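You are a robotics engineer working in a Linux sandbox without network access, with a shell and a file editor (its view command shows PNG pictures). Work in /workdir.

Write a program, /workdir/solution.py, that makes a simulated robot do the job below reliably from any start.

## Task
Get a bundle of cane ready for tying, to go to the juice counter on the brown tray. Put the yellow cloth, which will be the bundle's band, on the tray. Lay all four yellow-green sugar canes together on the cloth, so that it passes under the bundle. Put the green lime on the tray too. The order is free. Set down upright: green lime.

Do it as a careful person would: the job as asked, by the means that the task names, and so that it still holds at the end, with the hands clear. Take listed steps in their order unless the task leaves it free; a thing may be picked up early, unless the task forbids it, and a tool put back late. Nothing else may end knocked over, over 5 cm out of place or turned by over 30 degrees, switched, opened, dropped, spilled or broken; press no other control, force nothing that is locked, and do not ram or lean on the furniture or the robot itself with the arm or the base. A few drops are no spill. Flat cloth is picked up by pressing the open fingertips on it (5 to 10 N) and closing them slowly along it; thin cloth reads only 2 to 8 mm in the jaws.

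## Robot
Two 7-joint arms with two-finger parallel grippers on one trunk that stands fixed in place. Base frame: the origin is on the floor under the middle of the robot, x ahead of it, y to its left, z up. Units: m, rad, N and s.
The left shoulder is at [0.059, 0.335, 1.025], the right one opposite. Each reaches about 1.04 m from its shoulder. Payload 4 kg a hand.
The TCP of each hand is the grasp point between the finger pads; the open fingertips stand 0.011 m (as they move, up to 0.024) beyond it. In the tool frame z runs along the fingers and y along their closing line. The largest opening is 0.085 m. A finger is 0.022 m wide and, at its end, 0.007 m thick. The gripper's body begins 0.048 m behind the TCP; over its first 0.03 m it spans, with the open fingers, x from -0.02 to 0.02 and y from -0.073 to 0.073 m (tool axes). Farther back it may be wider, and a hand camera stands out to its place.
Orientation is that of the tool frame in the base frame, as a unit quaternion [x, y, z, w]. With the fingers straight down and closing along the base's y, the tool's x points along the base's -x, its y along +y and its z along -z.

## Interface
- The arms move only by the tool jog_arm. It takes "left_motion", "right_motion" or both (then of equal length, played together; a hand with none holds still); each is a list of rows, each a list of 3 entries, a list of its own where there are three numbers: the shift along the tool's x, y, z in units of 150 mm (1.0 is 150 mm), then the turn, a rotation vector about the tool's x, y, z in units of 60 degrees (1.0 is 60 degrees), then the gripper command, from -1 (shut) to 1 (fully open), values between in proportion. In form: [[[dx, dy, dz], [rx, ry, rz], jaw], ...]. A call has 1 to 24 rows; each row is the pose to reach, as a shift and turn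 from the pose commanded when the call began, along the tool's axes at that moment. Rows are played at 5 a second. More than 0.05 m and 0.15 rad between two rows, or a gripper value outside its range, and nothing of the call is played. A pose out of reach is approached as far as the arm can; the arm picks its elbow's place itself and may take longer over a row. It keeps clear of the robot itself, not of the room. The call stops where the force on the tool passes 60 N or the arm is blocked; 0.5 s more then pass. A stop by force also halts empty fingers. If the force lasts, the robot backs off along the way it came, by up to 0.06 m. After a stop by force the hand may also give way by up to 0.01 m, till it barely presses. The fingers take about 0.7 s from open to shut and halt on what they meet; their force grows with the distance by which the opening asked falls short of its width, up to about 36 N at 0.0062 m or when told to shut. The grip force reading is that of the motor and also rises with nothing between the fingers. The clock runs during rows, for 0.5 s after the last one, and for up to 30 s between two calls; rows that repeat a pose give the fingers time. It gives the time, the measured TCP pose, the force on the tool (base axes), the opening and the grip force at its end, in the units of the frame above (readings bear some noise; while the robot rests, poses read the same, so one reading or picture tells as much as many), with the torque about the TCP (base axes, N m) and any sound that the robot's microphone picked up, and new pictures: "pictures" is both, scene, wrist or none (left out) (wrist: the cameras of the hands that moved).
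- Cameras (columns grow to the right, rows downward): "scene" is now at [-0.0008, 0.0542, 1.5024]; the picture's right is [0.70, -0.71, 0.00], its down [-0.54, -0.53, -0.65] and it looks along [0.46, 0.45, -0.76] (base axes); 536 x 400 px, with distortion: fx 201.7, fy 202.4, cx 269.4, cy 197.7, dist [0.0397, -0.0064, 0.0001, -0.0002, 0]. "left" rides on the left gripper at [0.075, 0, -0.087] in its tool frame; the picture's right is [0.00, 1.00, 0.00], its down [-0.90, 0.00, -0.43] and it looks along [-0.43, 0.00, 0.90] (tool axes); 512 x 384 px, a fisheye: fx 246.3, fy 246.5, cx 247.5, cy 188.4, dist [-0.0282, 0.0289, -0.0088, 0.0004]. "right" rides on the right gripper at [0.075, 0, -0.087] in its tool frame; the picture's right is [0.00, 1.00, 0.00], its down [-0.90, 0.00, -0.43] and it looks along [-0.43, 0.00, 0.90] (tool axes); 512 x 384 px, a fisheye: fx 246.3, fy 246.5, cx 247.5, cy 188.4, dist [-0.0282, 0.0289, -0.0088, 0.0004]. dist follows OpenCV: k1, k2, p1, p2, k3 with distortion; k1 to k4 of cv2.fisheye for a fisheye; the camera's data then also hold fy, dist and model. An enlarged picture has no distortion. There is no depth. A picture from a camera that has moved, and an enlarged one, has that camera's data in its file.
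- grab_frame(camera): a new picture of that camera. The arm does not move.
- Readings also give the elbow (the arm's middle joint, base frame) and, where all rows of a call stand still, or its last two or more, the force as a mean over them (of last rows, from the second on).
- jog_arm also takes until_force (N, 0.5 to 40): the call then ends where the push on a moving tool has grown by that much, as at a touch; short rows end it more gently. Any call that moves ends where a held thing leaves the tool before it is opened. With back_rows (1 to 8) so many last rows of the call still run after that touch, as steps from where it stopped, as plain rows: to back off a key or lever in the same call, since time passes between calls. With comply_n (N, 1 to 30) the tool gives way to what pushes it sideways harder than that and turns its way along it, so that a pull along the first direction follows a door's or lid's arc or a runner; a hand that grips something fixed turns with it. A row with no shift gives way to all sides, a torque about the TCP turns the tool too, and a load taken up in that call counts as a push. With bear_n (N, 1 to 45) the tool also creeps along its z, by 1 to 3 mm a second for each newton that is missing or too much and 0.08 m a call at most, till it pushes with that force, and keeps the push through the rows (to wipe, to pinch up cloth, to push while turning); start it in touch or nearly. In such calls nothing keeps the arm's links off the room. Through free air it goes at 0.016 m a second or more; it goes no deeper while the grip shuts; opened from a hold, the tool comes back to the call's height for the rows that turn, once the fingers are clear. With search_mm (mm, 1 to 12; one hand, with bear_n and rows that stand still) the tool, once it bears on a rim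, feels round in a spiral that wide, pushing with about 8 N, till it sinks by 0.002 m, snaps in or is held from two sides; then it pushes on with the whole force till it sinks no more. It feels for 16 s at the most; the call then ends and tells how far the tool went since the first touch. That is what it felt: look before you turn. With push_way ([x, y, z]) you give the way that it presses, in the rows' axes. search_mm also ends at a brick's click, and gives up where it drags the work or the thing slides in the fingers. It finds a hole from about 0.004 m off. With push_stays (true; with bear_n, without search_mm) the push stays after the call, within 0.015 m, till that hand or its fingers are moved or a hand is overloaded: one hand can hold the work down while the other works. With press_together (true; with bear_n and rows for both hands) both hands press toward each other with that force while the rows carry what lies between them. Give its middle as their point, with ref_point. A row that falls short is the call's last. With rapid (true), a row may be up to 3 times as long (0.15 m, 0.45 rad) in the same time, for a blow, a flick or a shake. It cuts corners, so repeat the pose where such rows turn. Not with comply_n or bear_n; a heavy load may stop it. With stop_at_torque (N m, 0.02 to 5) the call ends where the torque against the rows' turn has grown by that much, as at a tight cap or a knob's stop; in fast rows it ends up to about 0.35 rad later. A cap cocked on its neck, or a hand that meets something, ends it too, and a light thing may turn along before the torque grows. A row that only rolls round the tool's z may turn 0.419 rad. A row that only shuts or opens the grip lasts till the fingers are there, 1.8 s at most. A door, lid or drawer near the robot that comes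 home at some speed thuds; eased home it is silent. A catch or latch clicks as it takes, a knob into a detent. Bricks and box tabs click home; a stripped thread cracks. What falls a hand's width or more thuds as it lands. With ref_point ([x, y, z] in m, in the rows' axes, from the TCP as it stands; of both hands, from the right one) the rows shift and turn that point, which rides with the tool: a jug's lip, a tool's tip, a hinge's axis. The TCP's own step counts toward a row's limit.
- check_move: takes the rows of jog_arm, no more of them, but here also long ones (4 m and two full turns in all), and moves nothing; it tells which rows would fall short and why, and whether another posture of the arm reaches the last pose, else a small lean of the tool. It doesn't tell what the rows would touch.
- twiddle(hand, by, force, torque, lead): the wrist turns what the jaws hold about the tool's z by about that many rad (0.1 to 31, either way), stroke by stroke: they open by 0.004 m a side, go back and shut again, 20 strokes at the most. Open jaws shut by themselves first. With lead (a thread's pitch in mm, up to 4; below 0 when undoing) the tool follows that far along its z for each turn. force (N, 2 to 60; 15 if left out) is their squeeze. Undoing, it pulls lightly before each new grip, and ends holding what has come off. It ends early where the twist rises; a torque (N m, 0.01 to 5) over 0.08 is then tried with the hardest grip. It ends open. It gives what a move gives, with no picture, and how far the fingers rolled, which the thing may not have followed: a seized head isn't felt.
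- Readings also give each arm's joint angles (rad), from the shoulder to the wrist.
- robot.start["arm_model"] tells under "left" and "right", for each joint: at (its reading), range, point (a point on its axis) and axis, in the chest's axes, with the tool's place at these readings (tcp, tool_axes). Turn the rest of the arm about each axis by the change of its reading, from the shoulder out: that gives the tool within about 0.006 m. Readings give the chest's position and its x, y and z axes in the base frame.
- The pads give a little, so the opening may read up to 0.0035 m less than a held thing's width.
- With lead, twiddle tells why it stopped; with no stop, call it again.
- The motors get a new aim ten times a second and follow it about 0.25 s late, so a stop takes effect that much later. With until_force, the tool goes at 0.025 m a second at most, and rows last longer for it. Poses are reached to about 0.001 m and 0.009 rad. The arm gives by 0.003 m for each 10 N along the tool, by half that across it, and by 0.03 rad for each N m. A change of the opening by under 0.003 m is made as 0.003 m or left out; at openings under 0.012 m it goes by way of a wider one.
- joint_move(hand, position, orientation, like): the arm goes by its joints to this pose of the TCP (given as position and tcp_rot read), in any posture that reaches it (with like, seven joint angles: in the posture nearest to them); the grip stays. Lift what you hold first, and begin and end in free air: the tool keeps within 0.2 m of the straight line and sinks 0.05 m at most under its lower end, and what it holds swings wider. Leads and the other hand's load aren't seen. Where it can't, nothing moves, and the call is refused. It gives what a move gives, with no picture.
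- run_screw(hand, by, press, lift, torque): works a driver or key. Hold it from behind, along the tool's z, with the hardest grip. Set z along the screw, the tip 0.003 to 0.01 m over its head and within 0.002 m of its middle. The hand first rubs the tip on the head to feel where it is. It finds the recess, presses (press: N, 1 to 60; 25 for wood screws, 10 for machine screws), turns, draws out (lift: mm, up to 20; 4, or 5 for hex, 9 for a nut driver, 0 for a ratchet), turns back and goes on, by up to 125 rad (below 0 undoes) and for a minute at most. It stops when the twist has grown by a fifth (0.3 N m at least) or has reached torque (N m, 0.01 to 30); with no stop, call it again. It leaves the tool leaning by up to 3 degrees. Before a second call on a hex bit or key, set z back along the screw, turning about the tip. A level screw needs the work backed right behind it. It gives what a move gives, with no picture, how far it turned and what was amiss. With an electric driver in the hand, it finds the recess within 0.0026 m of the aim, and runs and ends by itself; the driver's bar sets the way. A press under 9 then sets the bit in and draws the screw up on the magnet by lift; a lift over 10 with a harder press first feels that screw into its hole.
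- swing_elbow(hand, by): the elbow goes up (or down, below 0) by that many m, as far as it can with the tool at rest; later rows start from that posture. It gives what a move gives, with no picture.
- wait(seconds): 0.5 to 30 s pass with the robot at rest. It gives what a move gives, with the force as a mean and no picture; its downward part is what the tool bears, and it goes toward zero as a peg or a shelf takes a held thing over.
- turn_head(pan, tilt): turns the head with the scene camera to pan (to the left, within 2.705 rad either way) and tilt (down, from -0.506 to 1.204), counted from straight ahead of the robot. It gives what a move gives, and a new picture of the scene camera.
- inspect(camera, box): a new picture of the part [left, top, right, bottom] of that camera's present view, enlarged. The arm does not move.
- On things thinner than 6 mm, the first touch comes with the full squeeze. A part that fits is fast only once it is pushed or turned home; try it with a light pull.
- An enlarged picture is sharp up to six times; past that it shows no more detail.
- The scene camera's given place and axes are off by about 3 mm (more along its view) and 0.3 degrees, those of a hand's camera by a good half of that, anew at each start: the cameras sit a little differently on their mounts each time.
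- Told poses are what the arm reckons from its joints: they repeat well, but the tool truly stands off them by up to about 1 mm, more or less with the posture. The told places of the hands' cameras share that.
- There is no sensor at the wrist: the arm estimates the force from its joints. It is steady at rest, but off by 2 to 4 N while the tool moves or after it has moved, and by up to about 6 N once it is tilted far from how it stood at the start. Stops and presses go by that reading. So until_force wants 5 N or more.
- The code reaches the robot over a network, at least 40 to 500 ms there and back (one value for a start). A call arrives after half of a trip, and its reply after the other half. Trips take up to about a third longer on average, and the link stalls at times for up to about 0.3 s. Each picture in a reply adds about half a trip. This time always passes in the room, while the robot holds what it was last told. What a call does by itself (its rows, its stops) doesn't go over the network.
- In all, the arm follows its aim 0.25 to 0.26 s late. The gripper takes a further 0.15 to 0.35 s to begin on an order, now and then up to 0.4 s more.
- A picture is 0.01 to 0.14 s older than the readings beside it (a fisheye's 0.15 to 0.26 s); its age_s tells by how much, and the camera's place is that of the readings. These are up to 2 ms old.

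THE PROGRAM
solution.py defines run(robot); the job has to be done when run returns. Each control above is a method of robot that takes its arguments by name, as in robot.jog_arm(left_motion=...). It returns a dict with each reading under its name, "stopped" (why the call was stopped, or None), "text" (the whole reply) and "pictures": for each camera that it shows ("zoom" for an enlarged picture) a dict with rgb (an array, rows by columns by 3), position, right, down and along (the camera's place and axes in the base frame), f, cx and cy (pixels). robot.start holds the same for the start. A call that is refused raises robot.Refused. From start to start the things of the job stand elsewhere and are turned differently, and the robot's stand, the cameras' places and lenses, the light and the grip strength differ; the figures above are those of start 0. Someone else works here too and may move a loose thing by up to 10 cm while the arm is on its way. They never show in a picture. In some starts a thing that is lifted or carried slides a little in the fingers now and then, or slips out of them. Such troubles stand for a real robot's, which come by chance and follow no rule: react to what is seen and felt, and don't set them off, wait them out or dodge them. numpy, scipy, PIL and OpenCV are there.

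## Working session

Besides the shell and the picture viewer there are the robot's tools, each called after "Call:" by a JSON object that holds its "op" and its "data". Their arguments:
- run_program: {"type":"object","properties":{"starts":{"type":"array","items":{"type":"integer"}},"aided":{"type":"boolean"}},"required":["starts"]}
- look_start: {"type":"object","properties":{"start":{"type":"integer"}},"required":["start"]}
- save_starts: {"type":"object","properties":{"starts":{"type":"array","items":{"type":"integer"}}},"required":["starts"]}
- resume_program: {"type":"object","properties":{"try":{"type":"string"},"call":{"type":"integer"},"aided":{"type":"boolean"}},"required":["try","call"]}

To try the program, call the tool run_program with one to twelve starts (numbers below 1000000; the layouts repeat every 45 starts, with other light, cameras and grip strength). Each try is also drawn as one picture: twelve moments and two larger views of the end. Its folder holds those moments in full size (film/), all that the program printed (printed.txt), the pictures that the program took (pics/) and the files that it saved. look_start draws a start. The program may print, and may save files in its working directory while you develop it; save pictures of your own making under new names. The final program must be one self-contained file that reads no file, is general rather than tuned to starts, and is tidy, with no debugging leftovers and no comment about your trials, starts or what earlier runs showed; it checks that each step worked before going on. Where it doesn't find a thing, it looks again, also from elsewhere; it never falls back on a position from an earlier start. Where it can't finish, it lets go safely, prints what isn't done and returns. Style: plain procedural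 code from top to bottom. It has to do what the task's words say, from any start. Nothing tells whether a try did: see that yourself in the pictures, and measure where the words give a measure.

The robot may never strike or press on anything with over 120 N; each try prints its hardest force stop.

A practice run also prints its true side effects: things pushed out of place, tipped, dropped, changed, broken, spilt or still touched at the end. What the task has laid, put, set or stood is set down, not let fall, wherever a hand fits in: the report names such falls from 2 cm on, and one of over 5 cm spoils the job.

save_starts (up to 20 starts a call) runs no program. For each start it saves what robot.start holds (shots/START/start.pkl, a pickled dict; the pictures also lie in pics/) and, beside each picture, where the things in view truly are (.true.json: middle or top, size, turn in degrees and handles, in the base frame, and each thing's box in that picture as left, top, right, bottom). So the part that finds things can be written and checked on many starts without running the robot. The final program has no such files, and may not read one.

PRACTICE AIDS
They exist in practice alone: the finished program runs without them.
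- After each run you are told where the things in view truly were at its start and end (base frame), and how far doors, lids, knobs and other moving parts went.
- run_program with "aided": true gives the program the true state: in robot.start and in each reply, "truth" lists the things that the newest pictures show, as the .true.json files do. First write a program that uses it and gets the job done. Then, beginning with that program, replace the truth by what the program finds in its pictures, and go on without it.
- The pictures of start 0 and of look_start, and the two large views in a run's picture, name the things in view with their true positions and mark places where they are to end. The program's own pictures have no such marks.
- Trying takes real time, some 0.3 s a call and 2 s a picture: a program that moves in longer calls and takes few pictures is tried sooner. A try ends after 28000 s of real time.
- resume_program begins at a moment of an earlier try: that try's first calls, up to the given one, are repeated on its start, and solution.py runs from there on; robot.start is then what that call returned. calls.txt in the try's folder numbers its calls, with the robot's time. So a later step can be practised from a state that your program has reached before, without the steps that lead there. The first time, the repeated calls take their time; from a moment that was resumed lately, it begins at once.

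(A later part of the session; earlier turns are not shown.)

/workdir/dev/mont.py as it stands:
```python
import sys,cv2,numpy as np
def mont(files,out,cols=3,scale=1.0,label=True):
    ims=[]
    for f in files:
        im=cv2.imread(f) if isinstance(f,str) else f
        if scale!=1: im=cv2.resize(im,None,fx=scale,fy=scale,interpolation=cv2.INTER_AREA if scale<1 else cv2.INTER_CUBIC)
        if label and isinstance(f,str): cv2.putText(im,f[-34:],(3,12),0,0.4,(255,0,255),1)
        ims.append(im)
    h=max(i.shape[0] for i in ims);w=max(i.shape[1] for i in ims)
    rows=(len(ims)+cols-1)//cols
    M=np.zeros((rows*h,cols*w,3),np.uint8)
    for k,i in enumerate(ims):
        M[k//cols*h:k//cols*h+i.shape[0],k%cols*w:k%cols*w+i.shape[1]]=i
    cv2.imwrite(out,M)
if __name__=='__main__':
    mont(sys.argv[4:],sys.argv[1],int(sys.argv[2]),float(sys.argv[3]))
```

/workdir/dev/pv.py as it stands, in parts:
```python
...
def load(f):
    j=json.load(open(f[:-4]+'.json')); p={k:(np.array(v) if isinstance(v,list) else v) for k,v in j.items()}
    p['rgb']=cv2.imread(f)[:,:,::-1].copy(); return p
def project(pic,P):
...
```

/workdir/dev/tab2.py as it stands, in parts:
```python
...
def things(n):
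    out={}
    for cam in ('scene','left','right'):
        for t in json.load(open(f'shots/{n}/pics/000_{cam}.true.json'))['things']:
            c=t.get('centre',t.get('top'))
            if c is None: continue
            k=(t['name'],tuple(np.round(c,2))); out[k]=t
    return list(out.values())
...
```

```bash
cd /workdir && ls runs/009_start2/ runs/009_start2/film runs/009_start2/pics | head -80; cut -c1-250 runs/009_start2/log.txt | sed -n 18,40p; python3 - <<'E'
import json,glob,pickle
for s in (0,2):
    for f in sorted(glob.glob(f'shots/{s}/pics/*scene*.true.json')):
        d=json.load(open(f))
        for t in (d if isinstance(d,list) else d.get('things',d)):
            if 'disp' in json.dumps(t): print(s,t)
p=pickle.load(open('shots/0/start.pkl','rb'))
print(p['arm_model'])
E
```

```text
runs/009_start2/:
calls.txt
film
film.png
log.txt
pics
printed.txt
solution.py

runs/009_start2/film:
00_0s.png
01_6s.png
02_25s.png
03_38s.png
04_59s.png
05_73s.png
06_96s.png
07_108s.png
08_133s.png
09_157s.png
10_194s.png
11_213s.png

runs/009_start2/pics:
000_left.json
000_left.png
000_right.json
000_right.png
000_scene.json
000_scene.png
003_scene.json
003_scene.png
004_left.json
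004_left.png
005_left.json
005_left.png
007_left.json
007_left.png
017_left.json
017_left.png
022_left.json
022_left.png
028_left.json
028_left.png
029_right.json
029_right.png
030_left.json
030_left.png
030_right.json
030_right.png
032_right.json
032_right.png
033_left.json
033_left.png
033_right.json
033_right.png
034_right.json
034_right.png
036_left.json
036_left.png
036_right.json
036_right.png
037_right.json
037_right.png
038_left.json
038_left.png
038_right.json
038_right.png
040_right.json
040_right.png
041_left.json
041_left.png
041_right.json
041_right.png
042_right.json
042_right.png
044_left.json
044_left.png
044_right.json
044_right.png
13 37.7 press_on<slide l p=[0.841, 0.134, 0.934] w=0.0853 F=[1.5, 1.5, -0.2] q=[0.5, 0.9, 0.5, 1.0, -0.6, 0.7, 0.4] 
14 39.4 lower<press_on l p=[0.842, 0.134, 0.92] w=0.0853 F=[0.5, 1.5, 1.0] q=[0.5, 0.9, 0.5, 1.1, -0.6, 0.6, 0.4] row 5 (left hand): TOUCH p
15 41.9 slide<place_cloth l p=[0.9, 0.104, 0.92] w=0.0853 F=[0.3, 2.3, 2.9] q=[0.4, 1.1, 0.5, 0.6, -0.6, 0.9, 0.2] 
16 44.3 look_at_tray<g l p=[0.802, 0.201, 1.12] w=0.0853 F=[0.5, 0.7, -1.8] q=[0.1, 0.8, 0.3, 0.5, -0.7, 1.4, 0.8] 
   # look_at_tray T (0.878 0.129 -43|0.64 0.00) C (0.936 0.087 68|0.72 0.28) area 0.73 L (0.808 -0.543 0|0.92 0.08) K (0.517 -0.406 -45|1.00 0.00) (0.563 -0.360 -45|1.00 0.00) (0.429 -0.495 -45|0.99 0.01) (0.471 -0.451 -45|0.99 0.01) band [0.905 0.10
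17 47.0 press_on<slide l p=[0.928, 0.087, 0.935] w=0.0853 F=[0.8, 1.6, 0.6] q=[0.5, 1.2, 0.8, 0.6, -0.7, 0.8, -0.0] 
18 48.9 lower<press_on l p=[0.929, 0.086, 0.921] w=0.0853 F=[0.4, 1.4, 0.7] q=[0.5, 1.2, 0.7, 0.6, -0.7, 0.7, -0.0] row 6 (left hand): TOUCH p
19 51.4 slide<place_cloth l p=[0.911, 0.102, 0.921] w=0.0853 F=[3.5, 1.0, 9.2] q=[0.3, 1.1, 0.4, 0.8, -0.8, 0.7, 0.7] 
20 53.8 look_at_tray<g l p=[0.804, 0.199, 1.114] w=0.0853 F=[1.6, 2.2, -0.5] q=[0.1, 0.8, 0.3, 0.5, -0.7, 1.4, 0.8] 
   # look_at_tray T (0.877 0.131 -43|0.63 0.00) C (0.912 0.104 52|0.73 0.27) area 0.74 L (0.808 -0.543 0|0.92 0.08) K (0.517 -0.406 -45|1.00 0.00) (0.563 -0.360 -45|1.00 0.00) (0.429 -0.495 -45|0.99 0.01) (0.471 -0.451 -45|0.99 0.01) band [0.909 0.10
   # plan_carry right h=-0.27 t=0.75 (0.865 -0.168 0|0.00 0.00) bottle None
21 56.4 look<bring r p=[0.661, -0.58, 1.083] w=0.0853 F=[-1.8, 0.6, 2.3] q=[-0.5, 0.4, 0.0, 1.5, -0.3, 0.6, 0.4] row 9 (right hand): the force on the tool passed its limit at 65 N (the readings are from
22 58.5 look_at_tray<g l p=[0.802, 0.2, 1.121] w=0.0853 F=[2.8, 1.8, -0.6] q=[0.1, 0.8, 0.3, 0.5, -0.7, 1.4, 0.8] r p=[0.439, -0.654, 1.125] w=0.0853 F=[1.2, 1.5, 0.6] q=[-0.7, 0.3, 0.2, 1.4, -0.2, 1.3, 0.6] 
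   # look_at_tray T (0.879 0.130 -43|0.63 0.00) C (0.911 0.104 51|0.73 0.27) area 0.73 L (0.808 -0.543 0|0.92 0.08) K (0.517 -0.406 -45|1.00 0.00) (0.563 -0.360 -45|1.00 0.00) (0.429 -0.495 -45|0.99 0.01) (0.471 -0.451 -45|0.99 0.01) band [0.91  0.10
   # plan_carry right h=-0.27 t=0.75 (0.866 -0.168 0|0.00 0.00) bottle None
23 61.1 look<bring r p=[0.651, -0.576, 1.087] w=0.0853 F=[-0.3, 1.0, 2.9] q=[-0.5, 0.4, -0.0, 1.5, -0.3, 0.6, 0.4] row 8 (right hand): the force on the tool passed its limit at 60 N (the readings are from
24 63.2 look_at_tray<g l p=[0.804, 0.199, 1.121] w=0.0853 F=[1.6, 1.4, -0.3] q=[0.1, 0.8, 0.3, 0.5, -0.7, 1.4, 0.8] r p=[0.44, -0.655, 1.124] w=0.0853 F=[1.9, 1.9, 1.6] q=[-0.7, 0.3, 0.1, 1.4, -0.2, 1.3, 0.6] 
   # look_at_tray T (0.878 0.130 -43|0.63 0.00) C (0.912 0.104 51|0.74 0.26) area 0.74 L (0.808 -0.543 0|0.92 0.08) K (0.517 -0.406 -45|1.00 0.00) (0.563 -0.360 -45|1.00 0.00) (0.429 -0.495 -45|0.99 0.01) (0.471 -0.451 -45|0.99 0.01) band [0.91  0.10
   # plan_carry right h=-0.27 t=0.75 (0.866 -0.168 0|0.00 0.00) bottle None
25 65.8 look<bring r p=[0.649, -0.575, 1.086] w=0.0853 F=[-1.9, 0.2, 0.6] q=[-0.5, 0.4, -0.0, 1.5, -0.2, 0.6, 0.4] row 8 (right hand): the force on the tool passed its limit at 60 N (the readings are from
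26 68.0 look_at_tray<g l p=[0.803, 0.2, 1.121] w=0.0853 F=[1.5, 2.4, -0.4] q=[0.1, 0.8, 0.3, 0.5, -0.7, 1.4, 0.8] r p=[0.44, -0.655, 1.124] w=0.0853 F=[1.5, 2.8, 1.4] q=[-0.7, 0.3, 0.1, 1.4, -0.2, 1.3, 0.6] 
   # look_at_tray T (0.877 0.130 -43|0.63 0.00) C (0.912 0.104 52|0.74 0.26) area 0.75 L (0.808 -0.543 0|0.92 0.08) K (0.517 -0.406 -45|1.00 0.00) (0.563 -0.360 -45|1.00 0.00) (0.429 -0.495 -45|0.99 0.01) (0.471 -0.451 -45|0.99 0.01) band [0.909 0.10
   # plan_carry right h=-0.27 t=0.75 (0.865 -0.168 0|0.00 0.00) bottle None
2 {'name': 'sanitiser dispenser button', 'centre': [0.713, -0.572, 1.345], 'handles': [[0.71, -0.569, 1.345]], 'moves': 'slides', 'axis': [0.71, -0.71, 0.0], 'now': -0.0, 'shut_open': [0.0, 0.004], 'box': [375, 69, 389, 84]}
{'left': {'at': [-0.20368, 0.0836, 0.37402, 1.39068, -0.03089, 1.67255, -2.56895], 'range': [[-3.05433, 3.05433], [-2.19911, 2.19911], [-3.05433, 3.05433], [0.03491, 2.53073], [-3.05433, 3.05433], [-2.04204, 2.04204], [-3.05433, 3.05433]], 'point': [[0.06, 0.33, -0.1284], [0.0589, 0.3353, 0.0], [0.0748, 0.3451, 0.2096], [0.0955, 0.3433, 0.4191], [0.2731, 0.4504, 0.4402], [0.3618, 0.5074, 0.451], [0.362, 0.5073, 0.2836]], 'axis': [[0.0, 0.0, -1.0], [-0.2023, 0.9793, 0.0], [0.0817, 0.0169, 0.9965], [-0.5448, 0.838, 0.0305], [0.8357, 0.5396, 0.1022], [-0.5424, 0.8401, -0.0002], [0.0006, 0.0001, -1.0]], 'slides': [False, False, False, False, False, False, False], 'tcp': [0.362, 0.5073, 0.1415], 'tool_axes': [[-1.0, -0.0006, -0.0006], [-0.0006, 1.0, 0.0001], [0.0006, 0.0001, -1.0]]}, 'right': {'at': [0.95976, 0.43616, 0.13963, 1.09938, -0.05899, 1.60972, 2.3061], 'range': [[-3.05433, 3.05433], [-2.19911, 2.19911], [-3.05433, 3.05433], [0.03491, 2.53073], [-3.05433, 3.05433], [-2.04204, 2.04204], [-3.05433, 3.05433]], 'point': [[0.06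, -0.33, -0.1284], [0.0644, -0.3331, 0.0], [0.1206, -0.264, 0.1907], [0.1669, -0.1869, 0.381], [0.3019, -0.0282, 0.3887], [0.3728, 0.0504, 0.3929], [0.3727, 0.0506, 0.2254]], 'axis': [[0.0, 0.0, 1.0], [-0.8191, 0.5737, 0.0], [-0.2423, -0.346, -0.9064], [-0.7387, 0.6715, -0.0588], [-0.6704, -0.741, -0.0389], [-0.7415, 0.6709, 0.0001], [0.0001, -0.0001, 1.0]], 'slides': [False, False, False, False, False, False, False], 'tcp': [0.3726, 0.0506, 0.0834], 'tool_axes': [[-1.0, 0.0002, 0.0001], [0.0002, 1.0, 0.0001], [-0.0001, 0.0001, -1.0]]}}
```

```bash
cd /workdir && python3 dev/mont.py /tmp/m.png 2 1.4 runs/009_start2/film/04_59s.png runs/009_start2/film/05_73s.png runs/009_start2/pics/003_scene.png runs/009_start2/pics/000_right.png; python3 -c "
from PIL import Image; print(Image.open('/tmp/m.png').size, Image.open('runs/009_start2/film/04_59s.png').size)"
```

```text
(1792, 1120) (640, 400)
```

View /tmp/m.png

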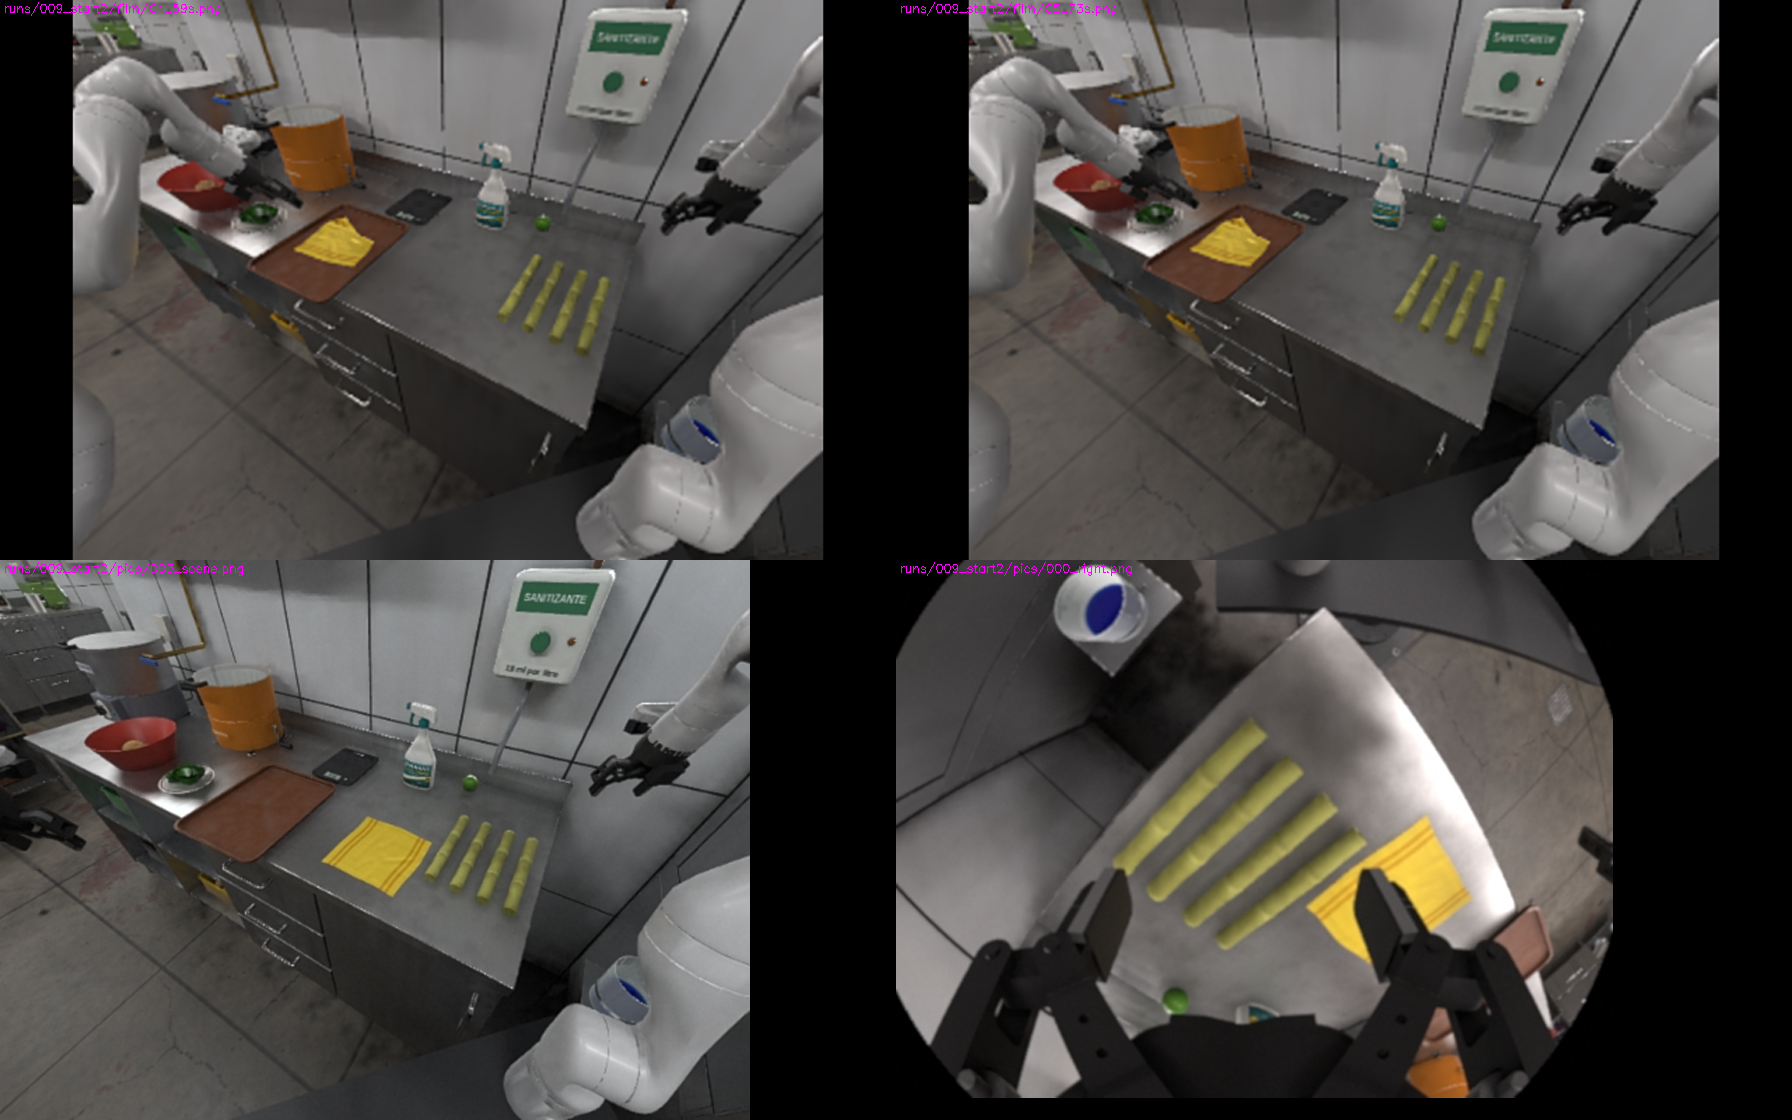

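```bash
cd /workdir && cat dev/pv.py; cat dev/tab2.py; ls shots; python3 - <<'E'
import json,glob
for s in range(30):
    for f in sorted(glob.glob(f'shots/{s}/pics/*.true.json')):
        d=json.load(open(f))
        for t in (d if isinstance(d,list) else d.get('things',d)):
            if 'disp' in t['name']: print(s,f.split('/')[-1],t['centre'],t['axis'],t['box'])
E
```

```text
import json,cv2,numpy as np
def load(f):
    j=json.load(open(f[:-4]+'.json')); p={k:(np.array(v) if isinstance(v,list) else v) for k,v in j.items()}
    p['rgb']=cv2.imread(f)[:,:,::-1].copy(); return p
def project(pic,P):
    d=np.asarray(P,float)-pic['position']
    x,y,z=d@pic['right'],d@pic['down'],d@pic['along']
    k=pic.get('dist'); f=pic['f']; fy=pic.get('fy',f)
    if pic.get('model')=='fisheye':
        r=np.hypot(x,y)+1e-12; t=np.arctan2(r,z); t2=t*t
        s=t*(1+t2*(k[0]+t2*(k[1]+t2*(k[2]+t2*k[3]))))/r; a,b=x*s,y*s; ok=t<1.2
    else:
        zz=np.maximum(z,1e-6); a,b=x/zz,y/zz; r2=a*a+b*b; ok=(z>0)&(r2<3.2)
        if k is not None and len(k):
            s=1+r2*(k[0]+r2*(k[1]+r2*k[4])); a,b=a*s,b*s
    return np.where(ok,f*a+pic['cx'],-1e4),np.where(ok,fy*b+pic['cy'],-1e4)
import json,glob,pickle,numpy as np
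np.set_printoptions(precision=2,suppress=True,linewidth=220)
def things(n):
    out={}
    for cam in ('scene','left','right'):
        for t in json.load(open(f'shots/{n}/pics/000_{cam}.true.json'))['things']:
            c=t.get('centre',t.get('top'))
            if c is None: continue
            k=(t['name'],tuple(np.round(c,2))); out[k]=t
    return list(out.values())
if __name__=='__main__':
  for n in range(30):
    T=things(n); s=pickle.load(open(f'shots/{n}/start.pkl','rb'))
    def g(k): return [t for t in T if k in t['name']]
    def c(t): return np.array(t.get('centre',t.get('top')))[:2]
    tr=g('tray'); cl=g('cloth'); cs=g('cane'); li=g('lime'); b=g('spray')
    print(n,'T',c(tr[0]) if tr else None,tr[0].get('yaw') if tr else '','C',c(cl[0]) if cl else None,'K',[ (tuple(c(x).round(2).tolist())) for x in cs][::3],cs[0]['yaw'] if cs else '',len(cs),'L',c(li[0]) if li else None,'B',c(b[0]) if b else None,'h',np.array(s['left_position']),np.array(s['right_position']))
  print(sorted({t['name'] for n in range(30) for t in things(n)}))
0
1
10
11
12
13
14
15
16
17
18
19
2
20
21
22
23
24
25
26
27
28
29
3
4
5
6
7
8
9Traceback (most recent call last):
  File "<stdin>", line 6, in <module>
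KeyError: 'box'
```

```bash
cd /workdir && python3 - <<'E'
import json,glob,sys
sys.path.insert(0,'dev')
from pv import *
from tab2 import things
import pickle
tiles=[]
for s in range(30):
    T=things(s)
    b=[t for t in T if 'disp' in t['name']]; sp=[t for t in T if 'spray' in t['name']]; li=[t for t in T if 'lime' in t['name']]; tr=[t for t in T if 'tray' in t['name']]
    st=pickle.load(open(f'shots/{s}/start.pkl','rb'))
    print(s, b and (b[0]['centre'],b[0]['axis']), 'B',sp and sp[0].get('centre',sp[0].get('top')), 'L',li and li[0].get('centre'), 'T',tr and (tr[0].get('centre',tr[0].get('top')),tr[0]['yaw']), st['head pan, tilt'])
E
```

```text
0 [] B [0.668, 0.739, 1.035] L [0.82, 0.568, 0.926] T ([0.226, 0.707, 0.904], -135.0) [0.777, 0.866]
1 [] B [] L [0.955, -0.115, 0.926] T ([0.66, 0.39, 0.904], 180.0) [0.094, 0.857]
2 ([0.713, -0.572, 1.345], [0.71, -0.71, 0.0]) B [] L [0.805, -0.544, 0.926] T ([0.873, 0.134, 0.904], 47.0) [-0.253, 0.698]
3 [] B [] L [0.95, 0.126, 0.926] T ([0.71, 0.34, 0.904], 180.0) [0.105, 0.689]
4 [] B [] L [0.898, 0.088, 0.926] T ([0.623, 0.347, 0.904], -90.0) [0.201, 0.738]
5 [] B [] L [0.946, -0.083, 0.926] T ([0.671, 0.334, 0.904], 0.0) [0.079, 0.724]
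6 [] B [] L [0.872, -0.075, 0.926] T ([0.654, 0.361, 0.904], -173.0) [0.157, 0.604]
7 [] B [] L [0.875, 0.111, 0.926] T ([0.658, 0.344, 0.904], -178.0) [0.147, 0.648]
8 [] B [] L [0.846, -0.542, 0.926] T ([0.87, 0.073, 0.904], 136.0) [-0.382, 0.597]
9 [] B [] L [0.822, 0.054, 0.926] T ([0.66, 0.34, 0.904], 180.0) [0.077, 0.738]
10 [] B [] L [0.981, -0.167, 0.926] T ([0.615, 0.354, 0.904], -2.0) [0.108, 0.766]
11 [] B [] L [0.941, -0.027, 0.926] T ([0.71, 0.39, 0.904], 180.0) [0.222, 0.698]
12 [] B [] L [0.866, 0.202, 0.926] T ([0.66, 0.39, 0.904], 180.0) [0.243, 0.817]
13 [] B [] L [0.883, 0.161, 0.926] T ([0.647, 0.387, 0.904], 1.0) [0.213, 0.668]
14 [] B [] L [0.827, -0.527, 0.926] T [] [-0.232, 0.829]
15 [] B [] L [0.993, 0.162, 0.926] T ([0.66, 0.34, 0.904], 180.0) [0.112, 0.642]
16 [] B [] L [0.936, -0.091, 0.926] T ([0.648, 0.35, 0.904], 0.0) [0.257, 0.689]
17 [] B [] L [0.872, 0.027, 0.926] T ([0.66, 0.29, 0.904], 180.0) [0.117, 0.878]
18 [] B [] L [0.84, 0.131, 0.926] T ([0.66, 0.39, 0.904], 180.0) [0.133, 0.85]
19 [] B [] L [0.932, 0.082, 0.926] T ([0.71, 0.39, 0.904], 180.0) [0.059, 0.646]
20 [] B [] L [0.974, -0.028, 0.926] T ([0.634, 0.407, 0.904], -4.0) [0.239, 0.724]
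21 [] B [] L [0.846, -0.057, 0.926] T ([0.66, 0.34, 0.904], 180.0) [0.049, 0.836]
22 [] B [] L [0.988, -0.168, 0.926] T ([0.643, 0.363, 0.904], 3.0) [0.11, 0.791]
23 [] B [] L [0.834, -0.044, 0.926] T ([0.66, 0.34, 0.904], 180.0) [0.119, 0.674]
24 [] B [] L [0.85, 0.068, 0.926] T ([0.66, 0.39, 0.904], 180.0) [0.213, 0.607]
25 [] B [] L [0.962, 0.171, 0.926] T ([0.71, 0.39, 0.904], 180.0) [0.278, 0.852]
26 [] B [] L [0.948, -0.055, 0.926] T ([0.66, 0.34, 0.904], 180.0) [0.084, 0.555]
27 [] B [] L [0.857, -0.042, 0.926] T ([0.665, 0.326, 0.904], -177.0) [0.096, 0.742]
28 [] B [] L [0.811, -0.135, 0.926] T ([0.66, 0.29, 0.904], -180.0) [0.072, 0.784]
29 [] B [] L [0.926, -0.043, 0.926] T ([0.635, 0.413, 0.904], 171.0) [0.182, 0.705]
```

```bash
cd /workdir && ls runs/009_start0/pics | grep png | tr '\n' ' '; ls runs/009_start2/pics | grep png | tr '\n' ' '; python3 dev/mont.py /tmp/m.png 3 1.2 runs/009_start0/pics/002_scene.png runs/009_start0/pics/016_left.png runs/009_start0/pics/018_left.png runs/009_start0/pics/019_left.png runs/009_start2/pics/029_right.png runs/009_start2/pics/030_right.png
```

```text
000_left.png 000_right.png 000_scene.png 002_scene.png 003_left.png 004_left.png 006_left.png 015_left.png 020_left.png 022_left.png 023_left.png 025_left.png 026_left.png 034_left.png 038_left.png 039_left.png 041_left.png 046_left.png 050_left.png 051_left.png 053_left.png 059_left.png 060_left.png 062_left.png 068_left.png 071_left.png 073_left.png 074_left.png 079_left.png 080_left.png 081_left.png 086_left.png 087_left.png 089_left.png 093_left.png 097_left.png 098_left.png 100_left.png 106_left.png 109_left.png 110_left.png 112_left.png 118_left.png 121_left.png 123_scene.png 125_left.png 127_right.png 130_scene.png 132_scene.png 134_left.png 136_right.png 137_left.png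 137_right.png 140_scene.png 142_left.png 144_right.png 147_scene.png 149_scene.png 151_left.png 153_right.png 154_left.png 154_right.png 157_scene.png 159_left.png 161_right.png 163_scene.png 165_scene.png 167_left.png 169_right.png 170_left.png 170_right.png 173_scene.png 175_left.png 177_right.png 179_scene.png 181_scene.png 183_left.png 185_right.png 186_left.png 186_right.png 189_scene.png 191_left.png 193_right.png 195_scene.png 197_scene.png 199_left.png 201_right.png 202_left.png 202_right.png 204_scene.png 206_left.png 208_right.png 210_scene.png 212_scene.png 214_left.png 216_right.png 217_left.png 217_right.png 219_scene.png 221_left.png 223_right.png 225_scene.png 227_scene.png 229_left.png 231_right.png 000_left.png 000_right.png 000_scene.png 003_scene.png 004_left.png 005_left.png 007_left.png 017_left.png 022_left.png 028_left.png 029_right.png 030_left.png 030_right.png 032_right.png 033_left.png 033_right.png 034_right.png 036_left.png 036_right.png 037_right.png 038_left.png 038_right.png 040_right.png 041_left.png 041_right.png 042_right.png 044_left.png 044_right.png 045_right.png 046_left.png 046_right.png 048_right.png 049_left.png 049_right.png 050_left.png 052_left.png 059_left.png 062_left.png 064_left.png 065_left.png 072_left.png 075_left.png 076_left.png 078_left.png 084_left.png 087_left.png 088_left.png 090_left.png 096_left.png 099_left.png 111_left.png [ WARN:0@0.020] global loadsave.cpp:275 findDecoder imread_('runs/009_start0/pics/016_left.png'): can't open/read file: check file path/integrity
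Traceback (most recent call last):
  File "/workdir/dev/mont.py", line 16, in <module>
    mont(sys.argv[4:],sys.argv[1],int(sys.argv[2]),float(sys.argv[3]))
    ~~~~^^^^^^^^^^^^^^^^^^^^^^^^^^^^^^^^^^^^^^^^^^^^^^^^^^^^^^^^^^^^^^
  File "/workdir/dev/mont.py", line 6, in mont
    if scale!=1: im=cv2.resize(im,None,fx=scale,fy=scale,interpolation=cv2.INTER_AREA if scale<1 else cv2.INTER_CUBIC)
                    ~~~~~~~~~~^^^^^^^^^^^^^^^^^^^^^^^^^^^^^^^^^^^^^^^^^^^^^^^^^^^^^^^^^^^^^^^^^^^^^^^^^^^^^^^^^^^^^^^^
cv2.error: OpenCV(4.12.0) /io/opencv/modules/imgproc/src/resize.cpp:4208: error: (-215:Assertion failed) !ssize.empty() in function 'resize'
```

```bash
cd /workdir && python3 dev/mont.py /tmp/m.png 3 1.2 runs/009_start0/pics/002_scene.png runs/009_start0/pics/020_left.png runs/009_start0/pics/022_left.png runs/009_start0/pics/023_left.png runs/009_start2/pics/029_right.png runs/009_start20/pics/*_scene.png
```

```text
(no output)
```

View /tmp/m.png

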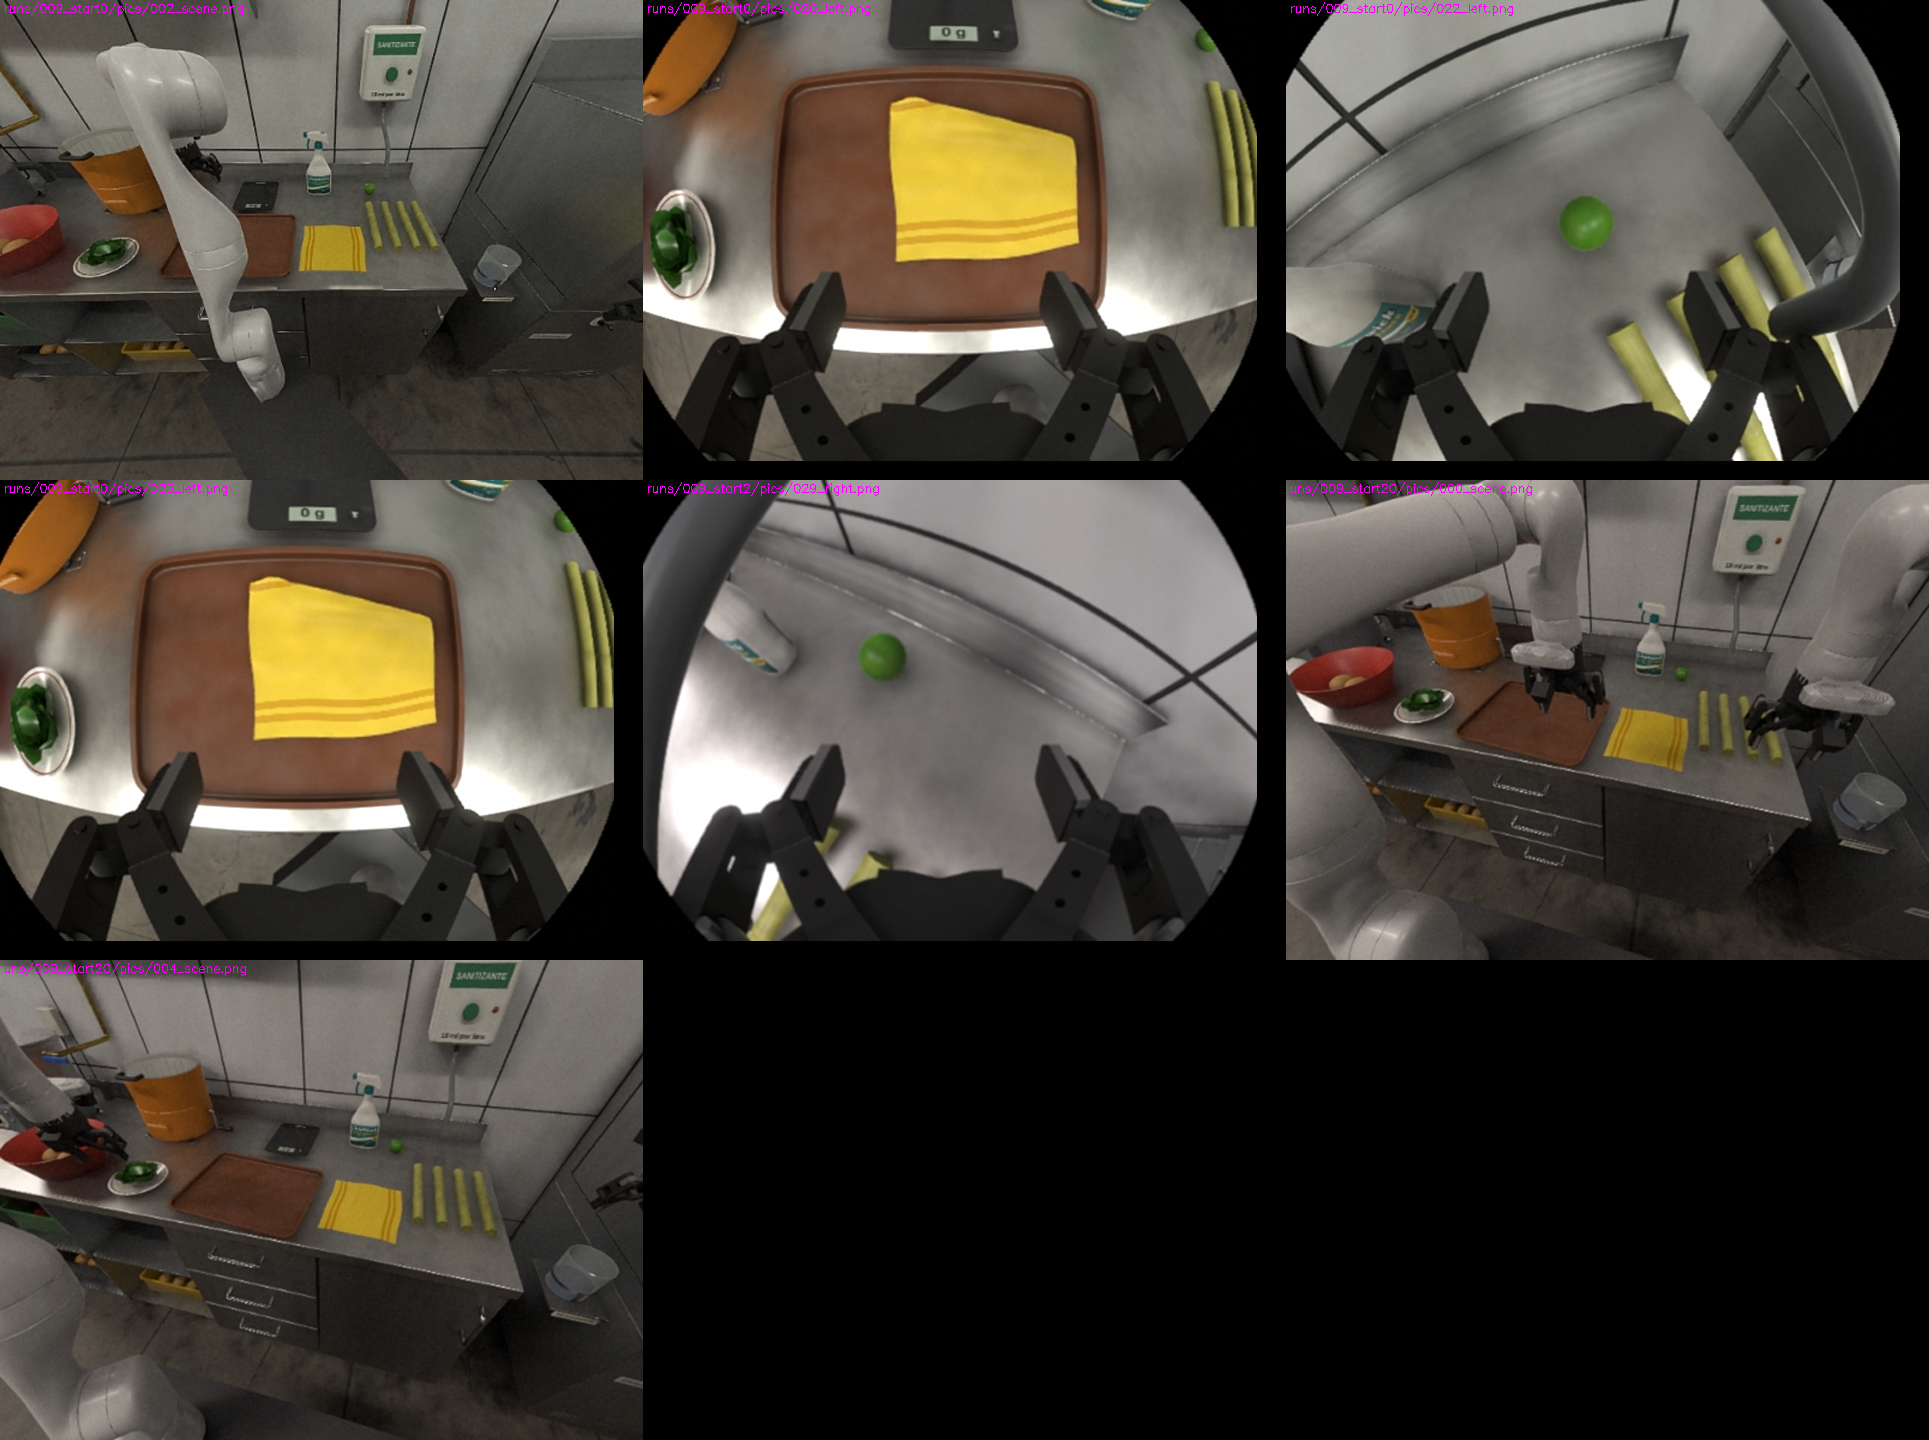

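```bash
cd /workdir && cat > /tmp/crop.py <<'E'
import cv2,sys,numpy as np
def crop(f,box,s):
    im=cv2.imread(f)[box[1]:box[3],box[0]:box[2]]
    im=cv2.resize(im,None,fx=s,fy=s,interpolation=cv2.INTER_CUBIC)
    im=np.clip(im*1.3,0,255).astype(np.uint8)
    for x in range((box[0]+9)//10*10,box[2],10):
        cv2.line(im,(int((x-box[0]+.5)*s),0),(int((x-box[0]+.5)*s),8),(0,0,255),1); cv2.putText(im,str(x),(int((x-box[0])*s)-10,20),0,.35,(0,0,255),1)
    for y in range((box[1]+9)//10*10,box[3],10):
        cv2.line(im,(0,int((y-box[1]+.5)*s)),(8,int((y-box[1]+.5)*s)),(0,0,255),1); cv2.putText(im,str(y),(10,int((y-box[1])*s)+6),0,.35,(0,0,255),1)
    return im
a=crop('runs/009_start0/pics/002_scene.png',(285,60,365,170),6)
b=crop('runs/009_start2/pics/003_scene.png',(335,65,415,175),6)
c=crop('runs/009_start20/pics/004_scene.png',(340,45,420,155),6)
cv2.imwrite('/tmp/m.png',np.hstack([a,b,c]))
E
python3 /tmp/crop.py; python3 - <<'E'
import sys; sys.path.insert(0,'/workdir/dev')
from tab2 import things
for s in (0,2,20,4,8,14):
    print(s,[(t['name'][:12],t.get('centre',t.get('top'))[:2]) for t in things(s) if any(k in t['name'] for k in ('cloth','cane','scale','spray','tare'))])
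E
```

```text
0 [('yellow wipin', [0.459, 0.456]), ('sugar cane', [0.643, 0.417]), ('sugar cane', [0.689, 0.371]), ('sugar cane', [0.735, 0.325]), ('sugar cane', [0.778, 0.283]), ('kitchen scal', [0.427, 0.802]), ('spray bottle', [0.668, 0.739])]
2 [('yellow wipin', [0.598, -0.176]), ('sugar cane', [0.559, -0.361]), ('sugar cane', [0.513, -0.407]), ('sugar cane', [0.467, -0.453]), ('sugar cane', [0.424, -0.495])]
20 [('yellow wipin', [0.647, 0.048]), ('sugar cane', [0.75, -0.11]), ('sugar cane', [0.75, -0.175]), ('sugar cane', [0.75, -0.24]), ('sugar cane', [0.75, -0.3])]
4 [('yellow wipin', [0.647, -0.002]), ('sugar cane', [0.75, -0.16]), ('sugar cane', [0.75, -0.225]), ('sugar cane', [0.75, -0.29]), ('sugar cane', [0.75, -0.35])]
8 [('yellow wipin', [0.668, -0.176]), ('sugar cane', [0.629, -0.361]), ('sugar cane', [0.583, -0.407]), ('sugar cane', [0.537, -0.453]), ('sugar cane', [0.495, -0.495])]
14 [('yellow wipin', [0.598, -0.176]), ('sugar cane', [0.559, -0.361]), ('sugar cane', [0.513, -0.407]), ('sugar cane', [0.467, -0.453]), ('sugar cane', [0.424, -0.495])]
```

View /tmp/m.png

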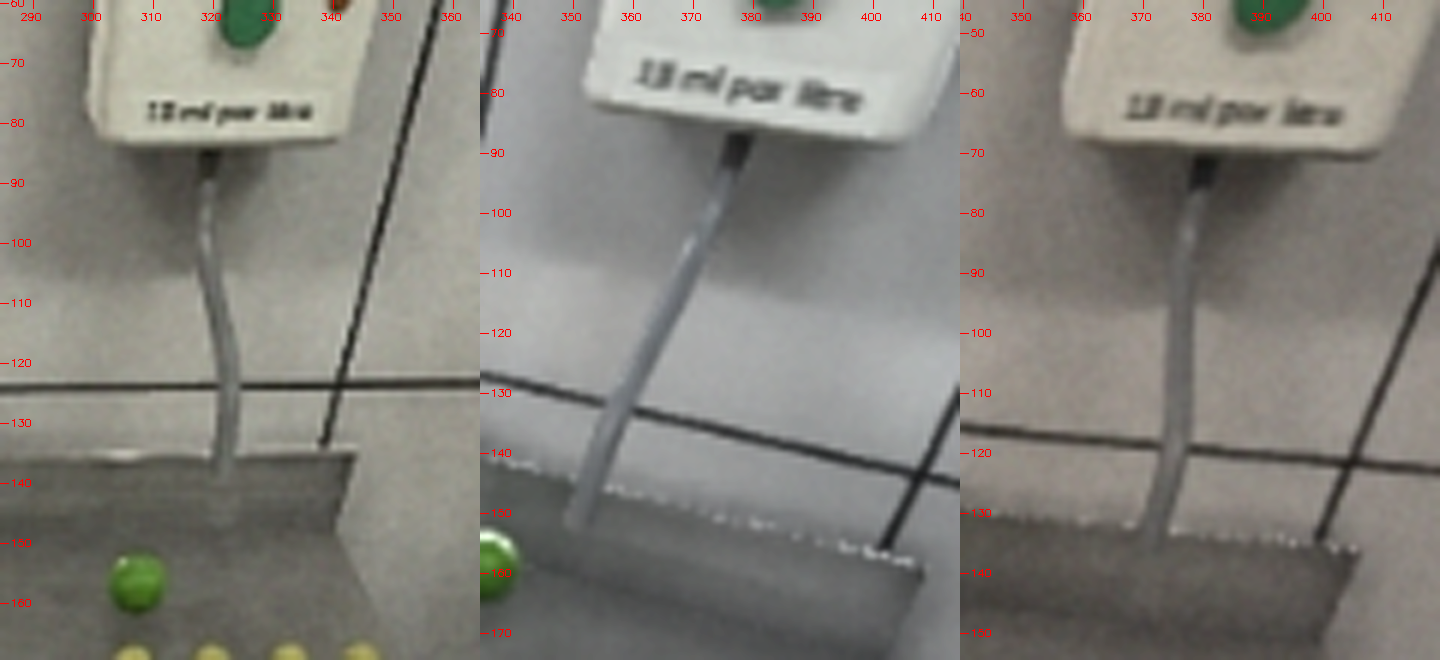

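```bash
cd /workdir && cat > /tmp/tri.py <<'E'
import sys; sys.path.insert(0,'/workdir/dev')
from pv import *
from scipy.optimize import least_squares
np.set_printoptions(precision=3,suppress=True)
# counter frame -> base for each start, using cloth (0.647,-0.002) and yaw
fr={0:(np.pi/4,(0.459,0.456)),2:(-np.pi/4,(0.598,-0.176)),20:(0,(0.647,0.048))}
def tobase(s,P):
    a,c=fr[s]; P=np.asarray(P,float); d=P[...,:2]-[0.647,-0.002]
    R=np.array([[np.cos(a),-np.sin(a)],[np.sin(a),np.cos(a)]])
    return np.concatenate([d@R.T+c,P[...,2:]],-1)
def toc(s,P):
    a,c=fr[s]; P=np.asarray(P,float); d=P[...,:2]-c
    R=np.array([[np.cos(a),-np.sin(a)],[np.sin(a),np.cos(a)]])
    return np.concatenate([d@R+[0.647,-0.002],P[...,2:]],-1)
A=load('runs/009_start0/pics/002_scene.png');B=load('runs/009_start2/pics/003_scene.png');C=load('runs/009_start20/pics/004_scene.png');D=load('runs/009_start0/pics/022_left.png');E=load('runs/009_start2/pics/029_right.png')
def tri(obs):
    r=least_squares(lambda p:np.concatenate([np.array(project(pic,tobase(s,p)))-px for s,pic,px in obs]),[0.95,-0.2,1.15]); return r.x,r.fun
print('tip',tri([(0,A,(321.5,139)),(2,B,(350.5,152)),(20,C,(371,135)),(0,D,(407,268))]))
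print('top',tri([(0,A,(319,89)),(2,B,(376.5,92.5)),(20,C,(379.5,76))]))
print('bl',tri([(0,A,(302,83)),(2,B,(352.5,81)),(20,C,(357.5,67))]))
print('br',tri([(0,A,(341,82)),(2,B,(403,89)),(20,C,(408,70))]))
# curve
tip=tri([(0,A,(321.5,139)),(2,B,(350.5,152)),(20,C,(371,135)),(0,D,(407,268))])[0]
for px in [(450,252),(484,225),(493,160),(478,90),(430,10)]:
    r=least_squares(lambda p:np.r_[np.array(project(D,tobase(0,p)))-px,300*(p[1]-tip[1])],[0.93,-0.2,1.15]); print(px,r.x)
print('button',toc(2,[0.713,-0.572,1.345]))
print('stop0',toc(0,[0.741,0.548,1.075]),'cam',toc(0,D['position']),'stop2',toc(2,[0.655,-0.578,1.085]),toc(2,E['position']))
print('limes',toc(0,[0.82,0.568,0]),toc(2,[0.805,-0.544,0]))
E
python3 /tmp/tri.py
```

```text
tip (array([ 0.866, -0.197,  1.093]), array([ 0.078, -0.352,  0.232, -0.082, -0.318,  0.387,  0.008,  0.006]))
top (array([ 1.06 , -0.198,  1.233]), array([ 0.226,  0.533,  0.048,  0.015, -0.194, -0.467]))
bl (array([ 1.031, -0.112,  1.266]), array([-0.047,  0.358, -0.011,  0.17 ,  0.051, -0.463]))
br (array([ 1.017, -0.277,  1.268]), array([-0.128,  1.149, -0.006, -0.231,  0.178, -0.654]))
(450, 252) [ 0.872 -0.197  1.125]
(484, 225) [ 0.88  -0.197  1.144]
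(493, 160) [ 0.896 -0.197  1.157]
(478, 90) [ 0.912 -0.197  1.164]
(430, 10) [ 0.933 -0.197  1.17 ]
button [ 1.008 -0.201  1.345]
stop0 [ 0.911 -0.136  1.075] cam [ 0.909 -0.135  1.191] stop2 [ 0.972 -0.246  1.085] [ 0.978 -0.245  1.198]
limes [ 0.981 -0.178  0.   ] [ 1.054 -0.116  0.   ]
```

```bash
cd /workdir && grep -n "cloth" -i dev/e5.py | head -40; sed -n '/^def do_cloth/,/^def /p' dev/e5.py | head -70; ls runs | tr '\n' ' '; cat runs/009_start4/calls.txt | head -12 | cut -c1-200
```

```text
3:    for n in ('cloth','lime','serving'):
24:    cs=canes(robot.start); c=np.array(K['cloth']['centre']); home=at(c,0.9)
32:    cor=sorted(map(np.array,K['cloth']['own_corners']),key=lambda x:np.linalg.norm(x-T))[:2]; cor.sort(key=lambda x:x@A*var[0]); k=cor[0]
47:    c=np.array(K['cloth']['centre']); oc=np.array(K['cloth']['own_corners'])
002_start1 004_start3 005_start3 006_start3 007_start4 007_start6 007_start9 008_start0 008_start15 008_start28 008_start3 008_start4 008_start8 009_start0 009_start2 009_start20 009_start4 1 5.3 s jog_arm
2 6.5 s jog_arm
3 7.6 s turn_head
4 11.3 s jog_arm
5 14.2 s jog_arm
6 17.4 s jog_arm
7 20.0 s jog_arm
8 22.9 s jog_arm
9 26.0 s jog_arm
10 28.7 s jog_arm
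11 31.5 s jog_arm
12 34.6 s jog_arm
```

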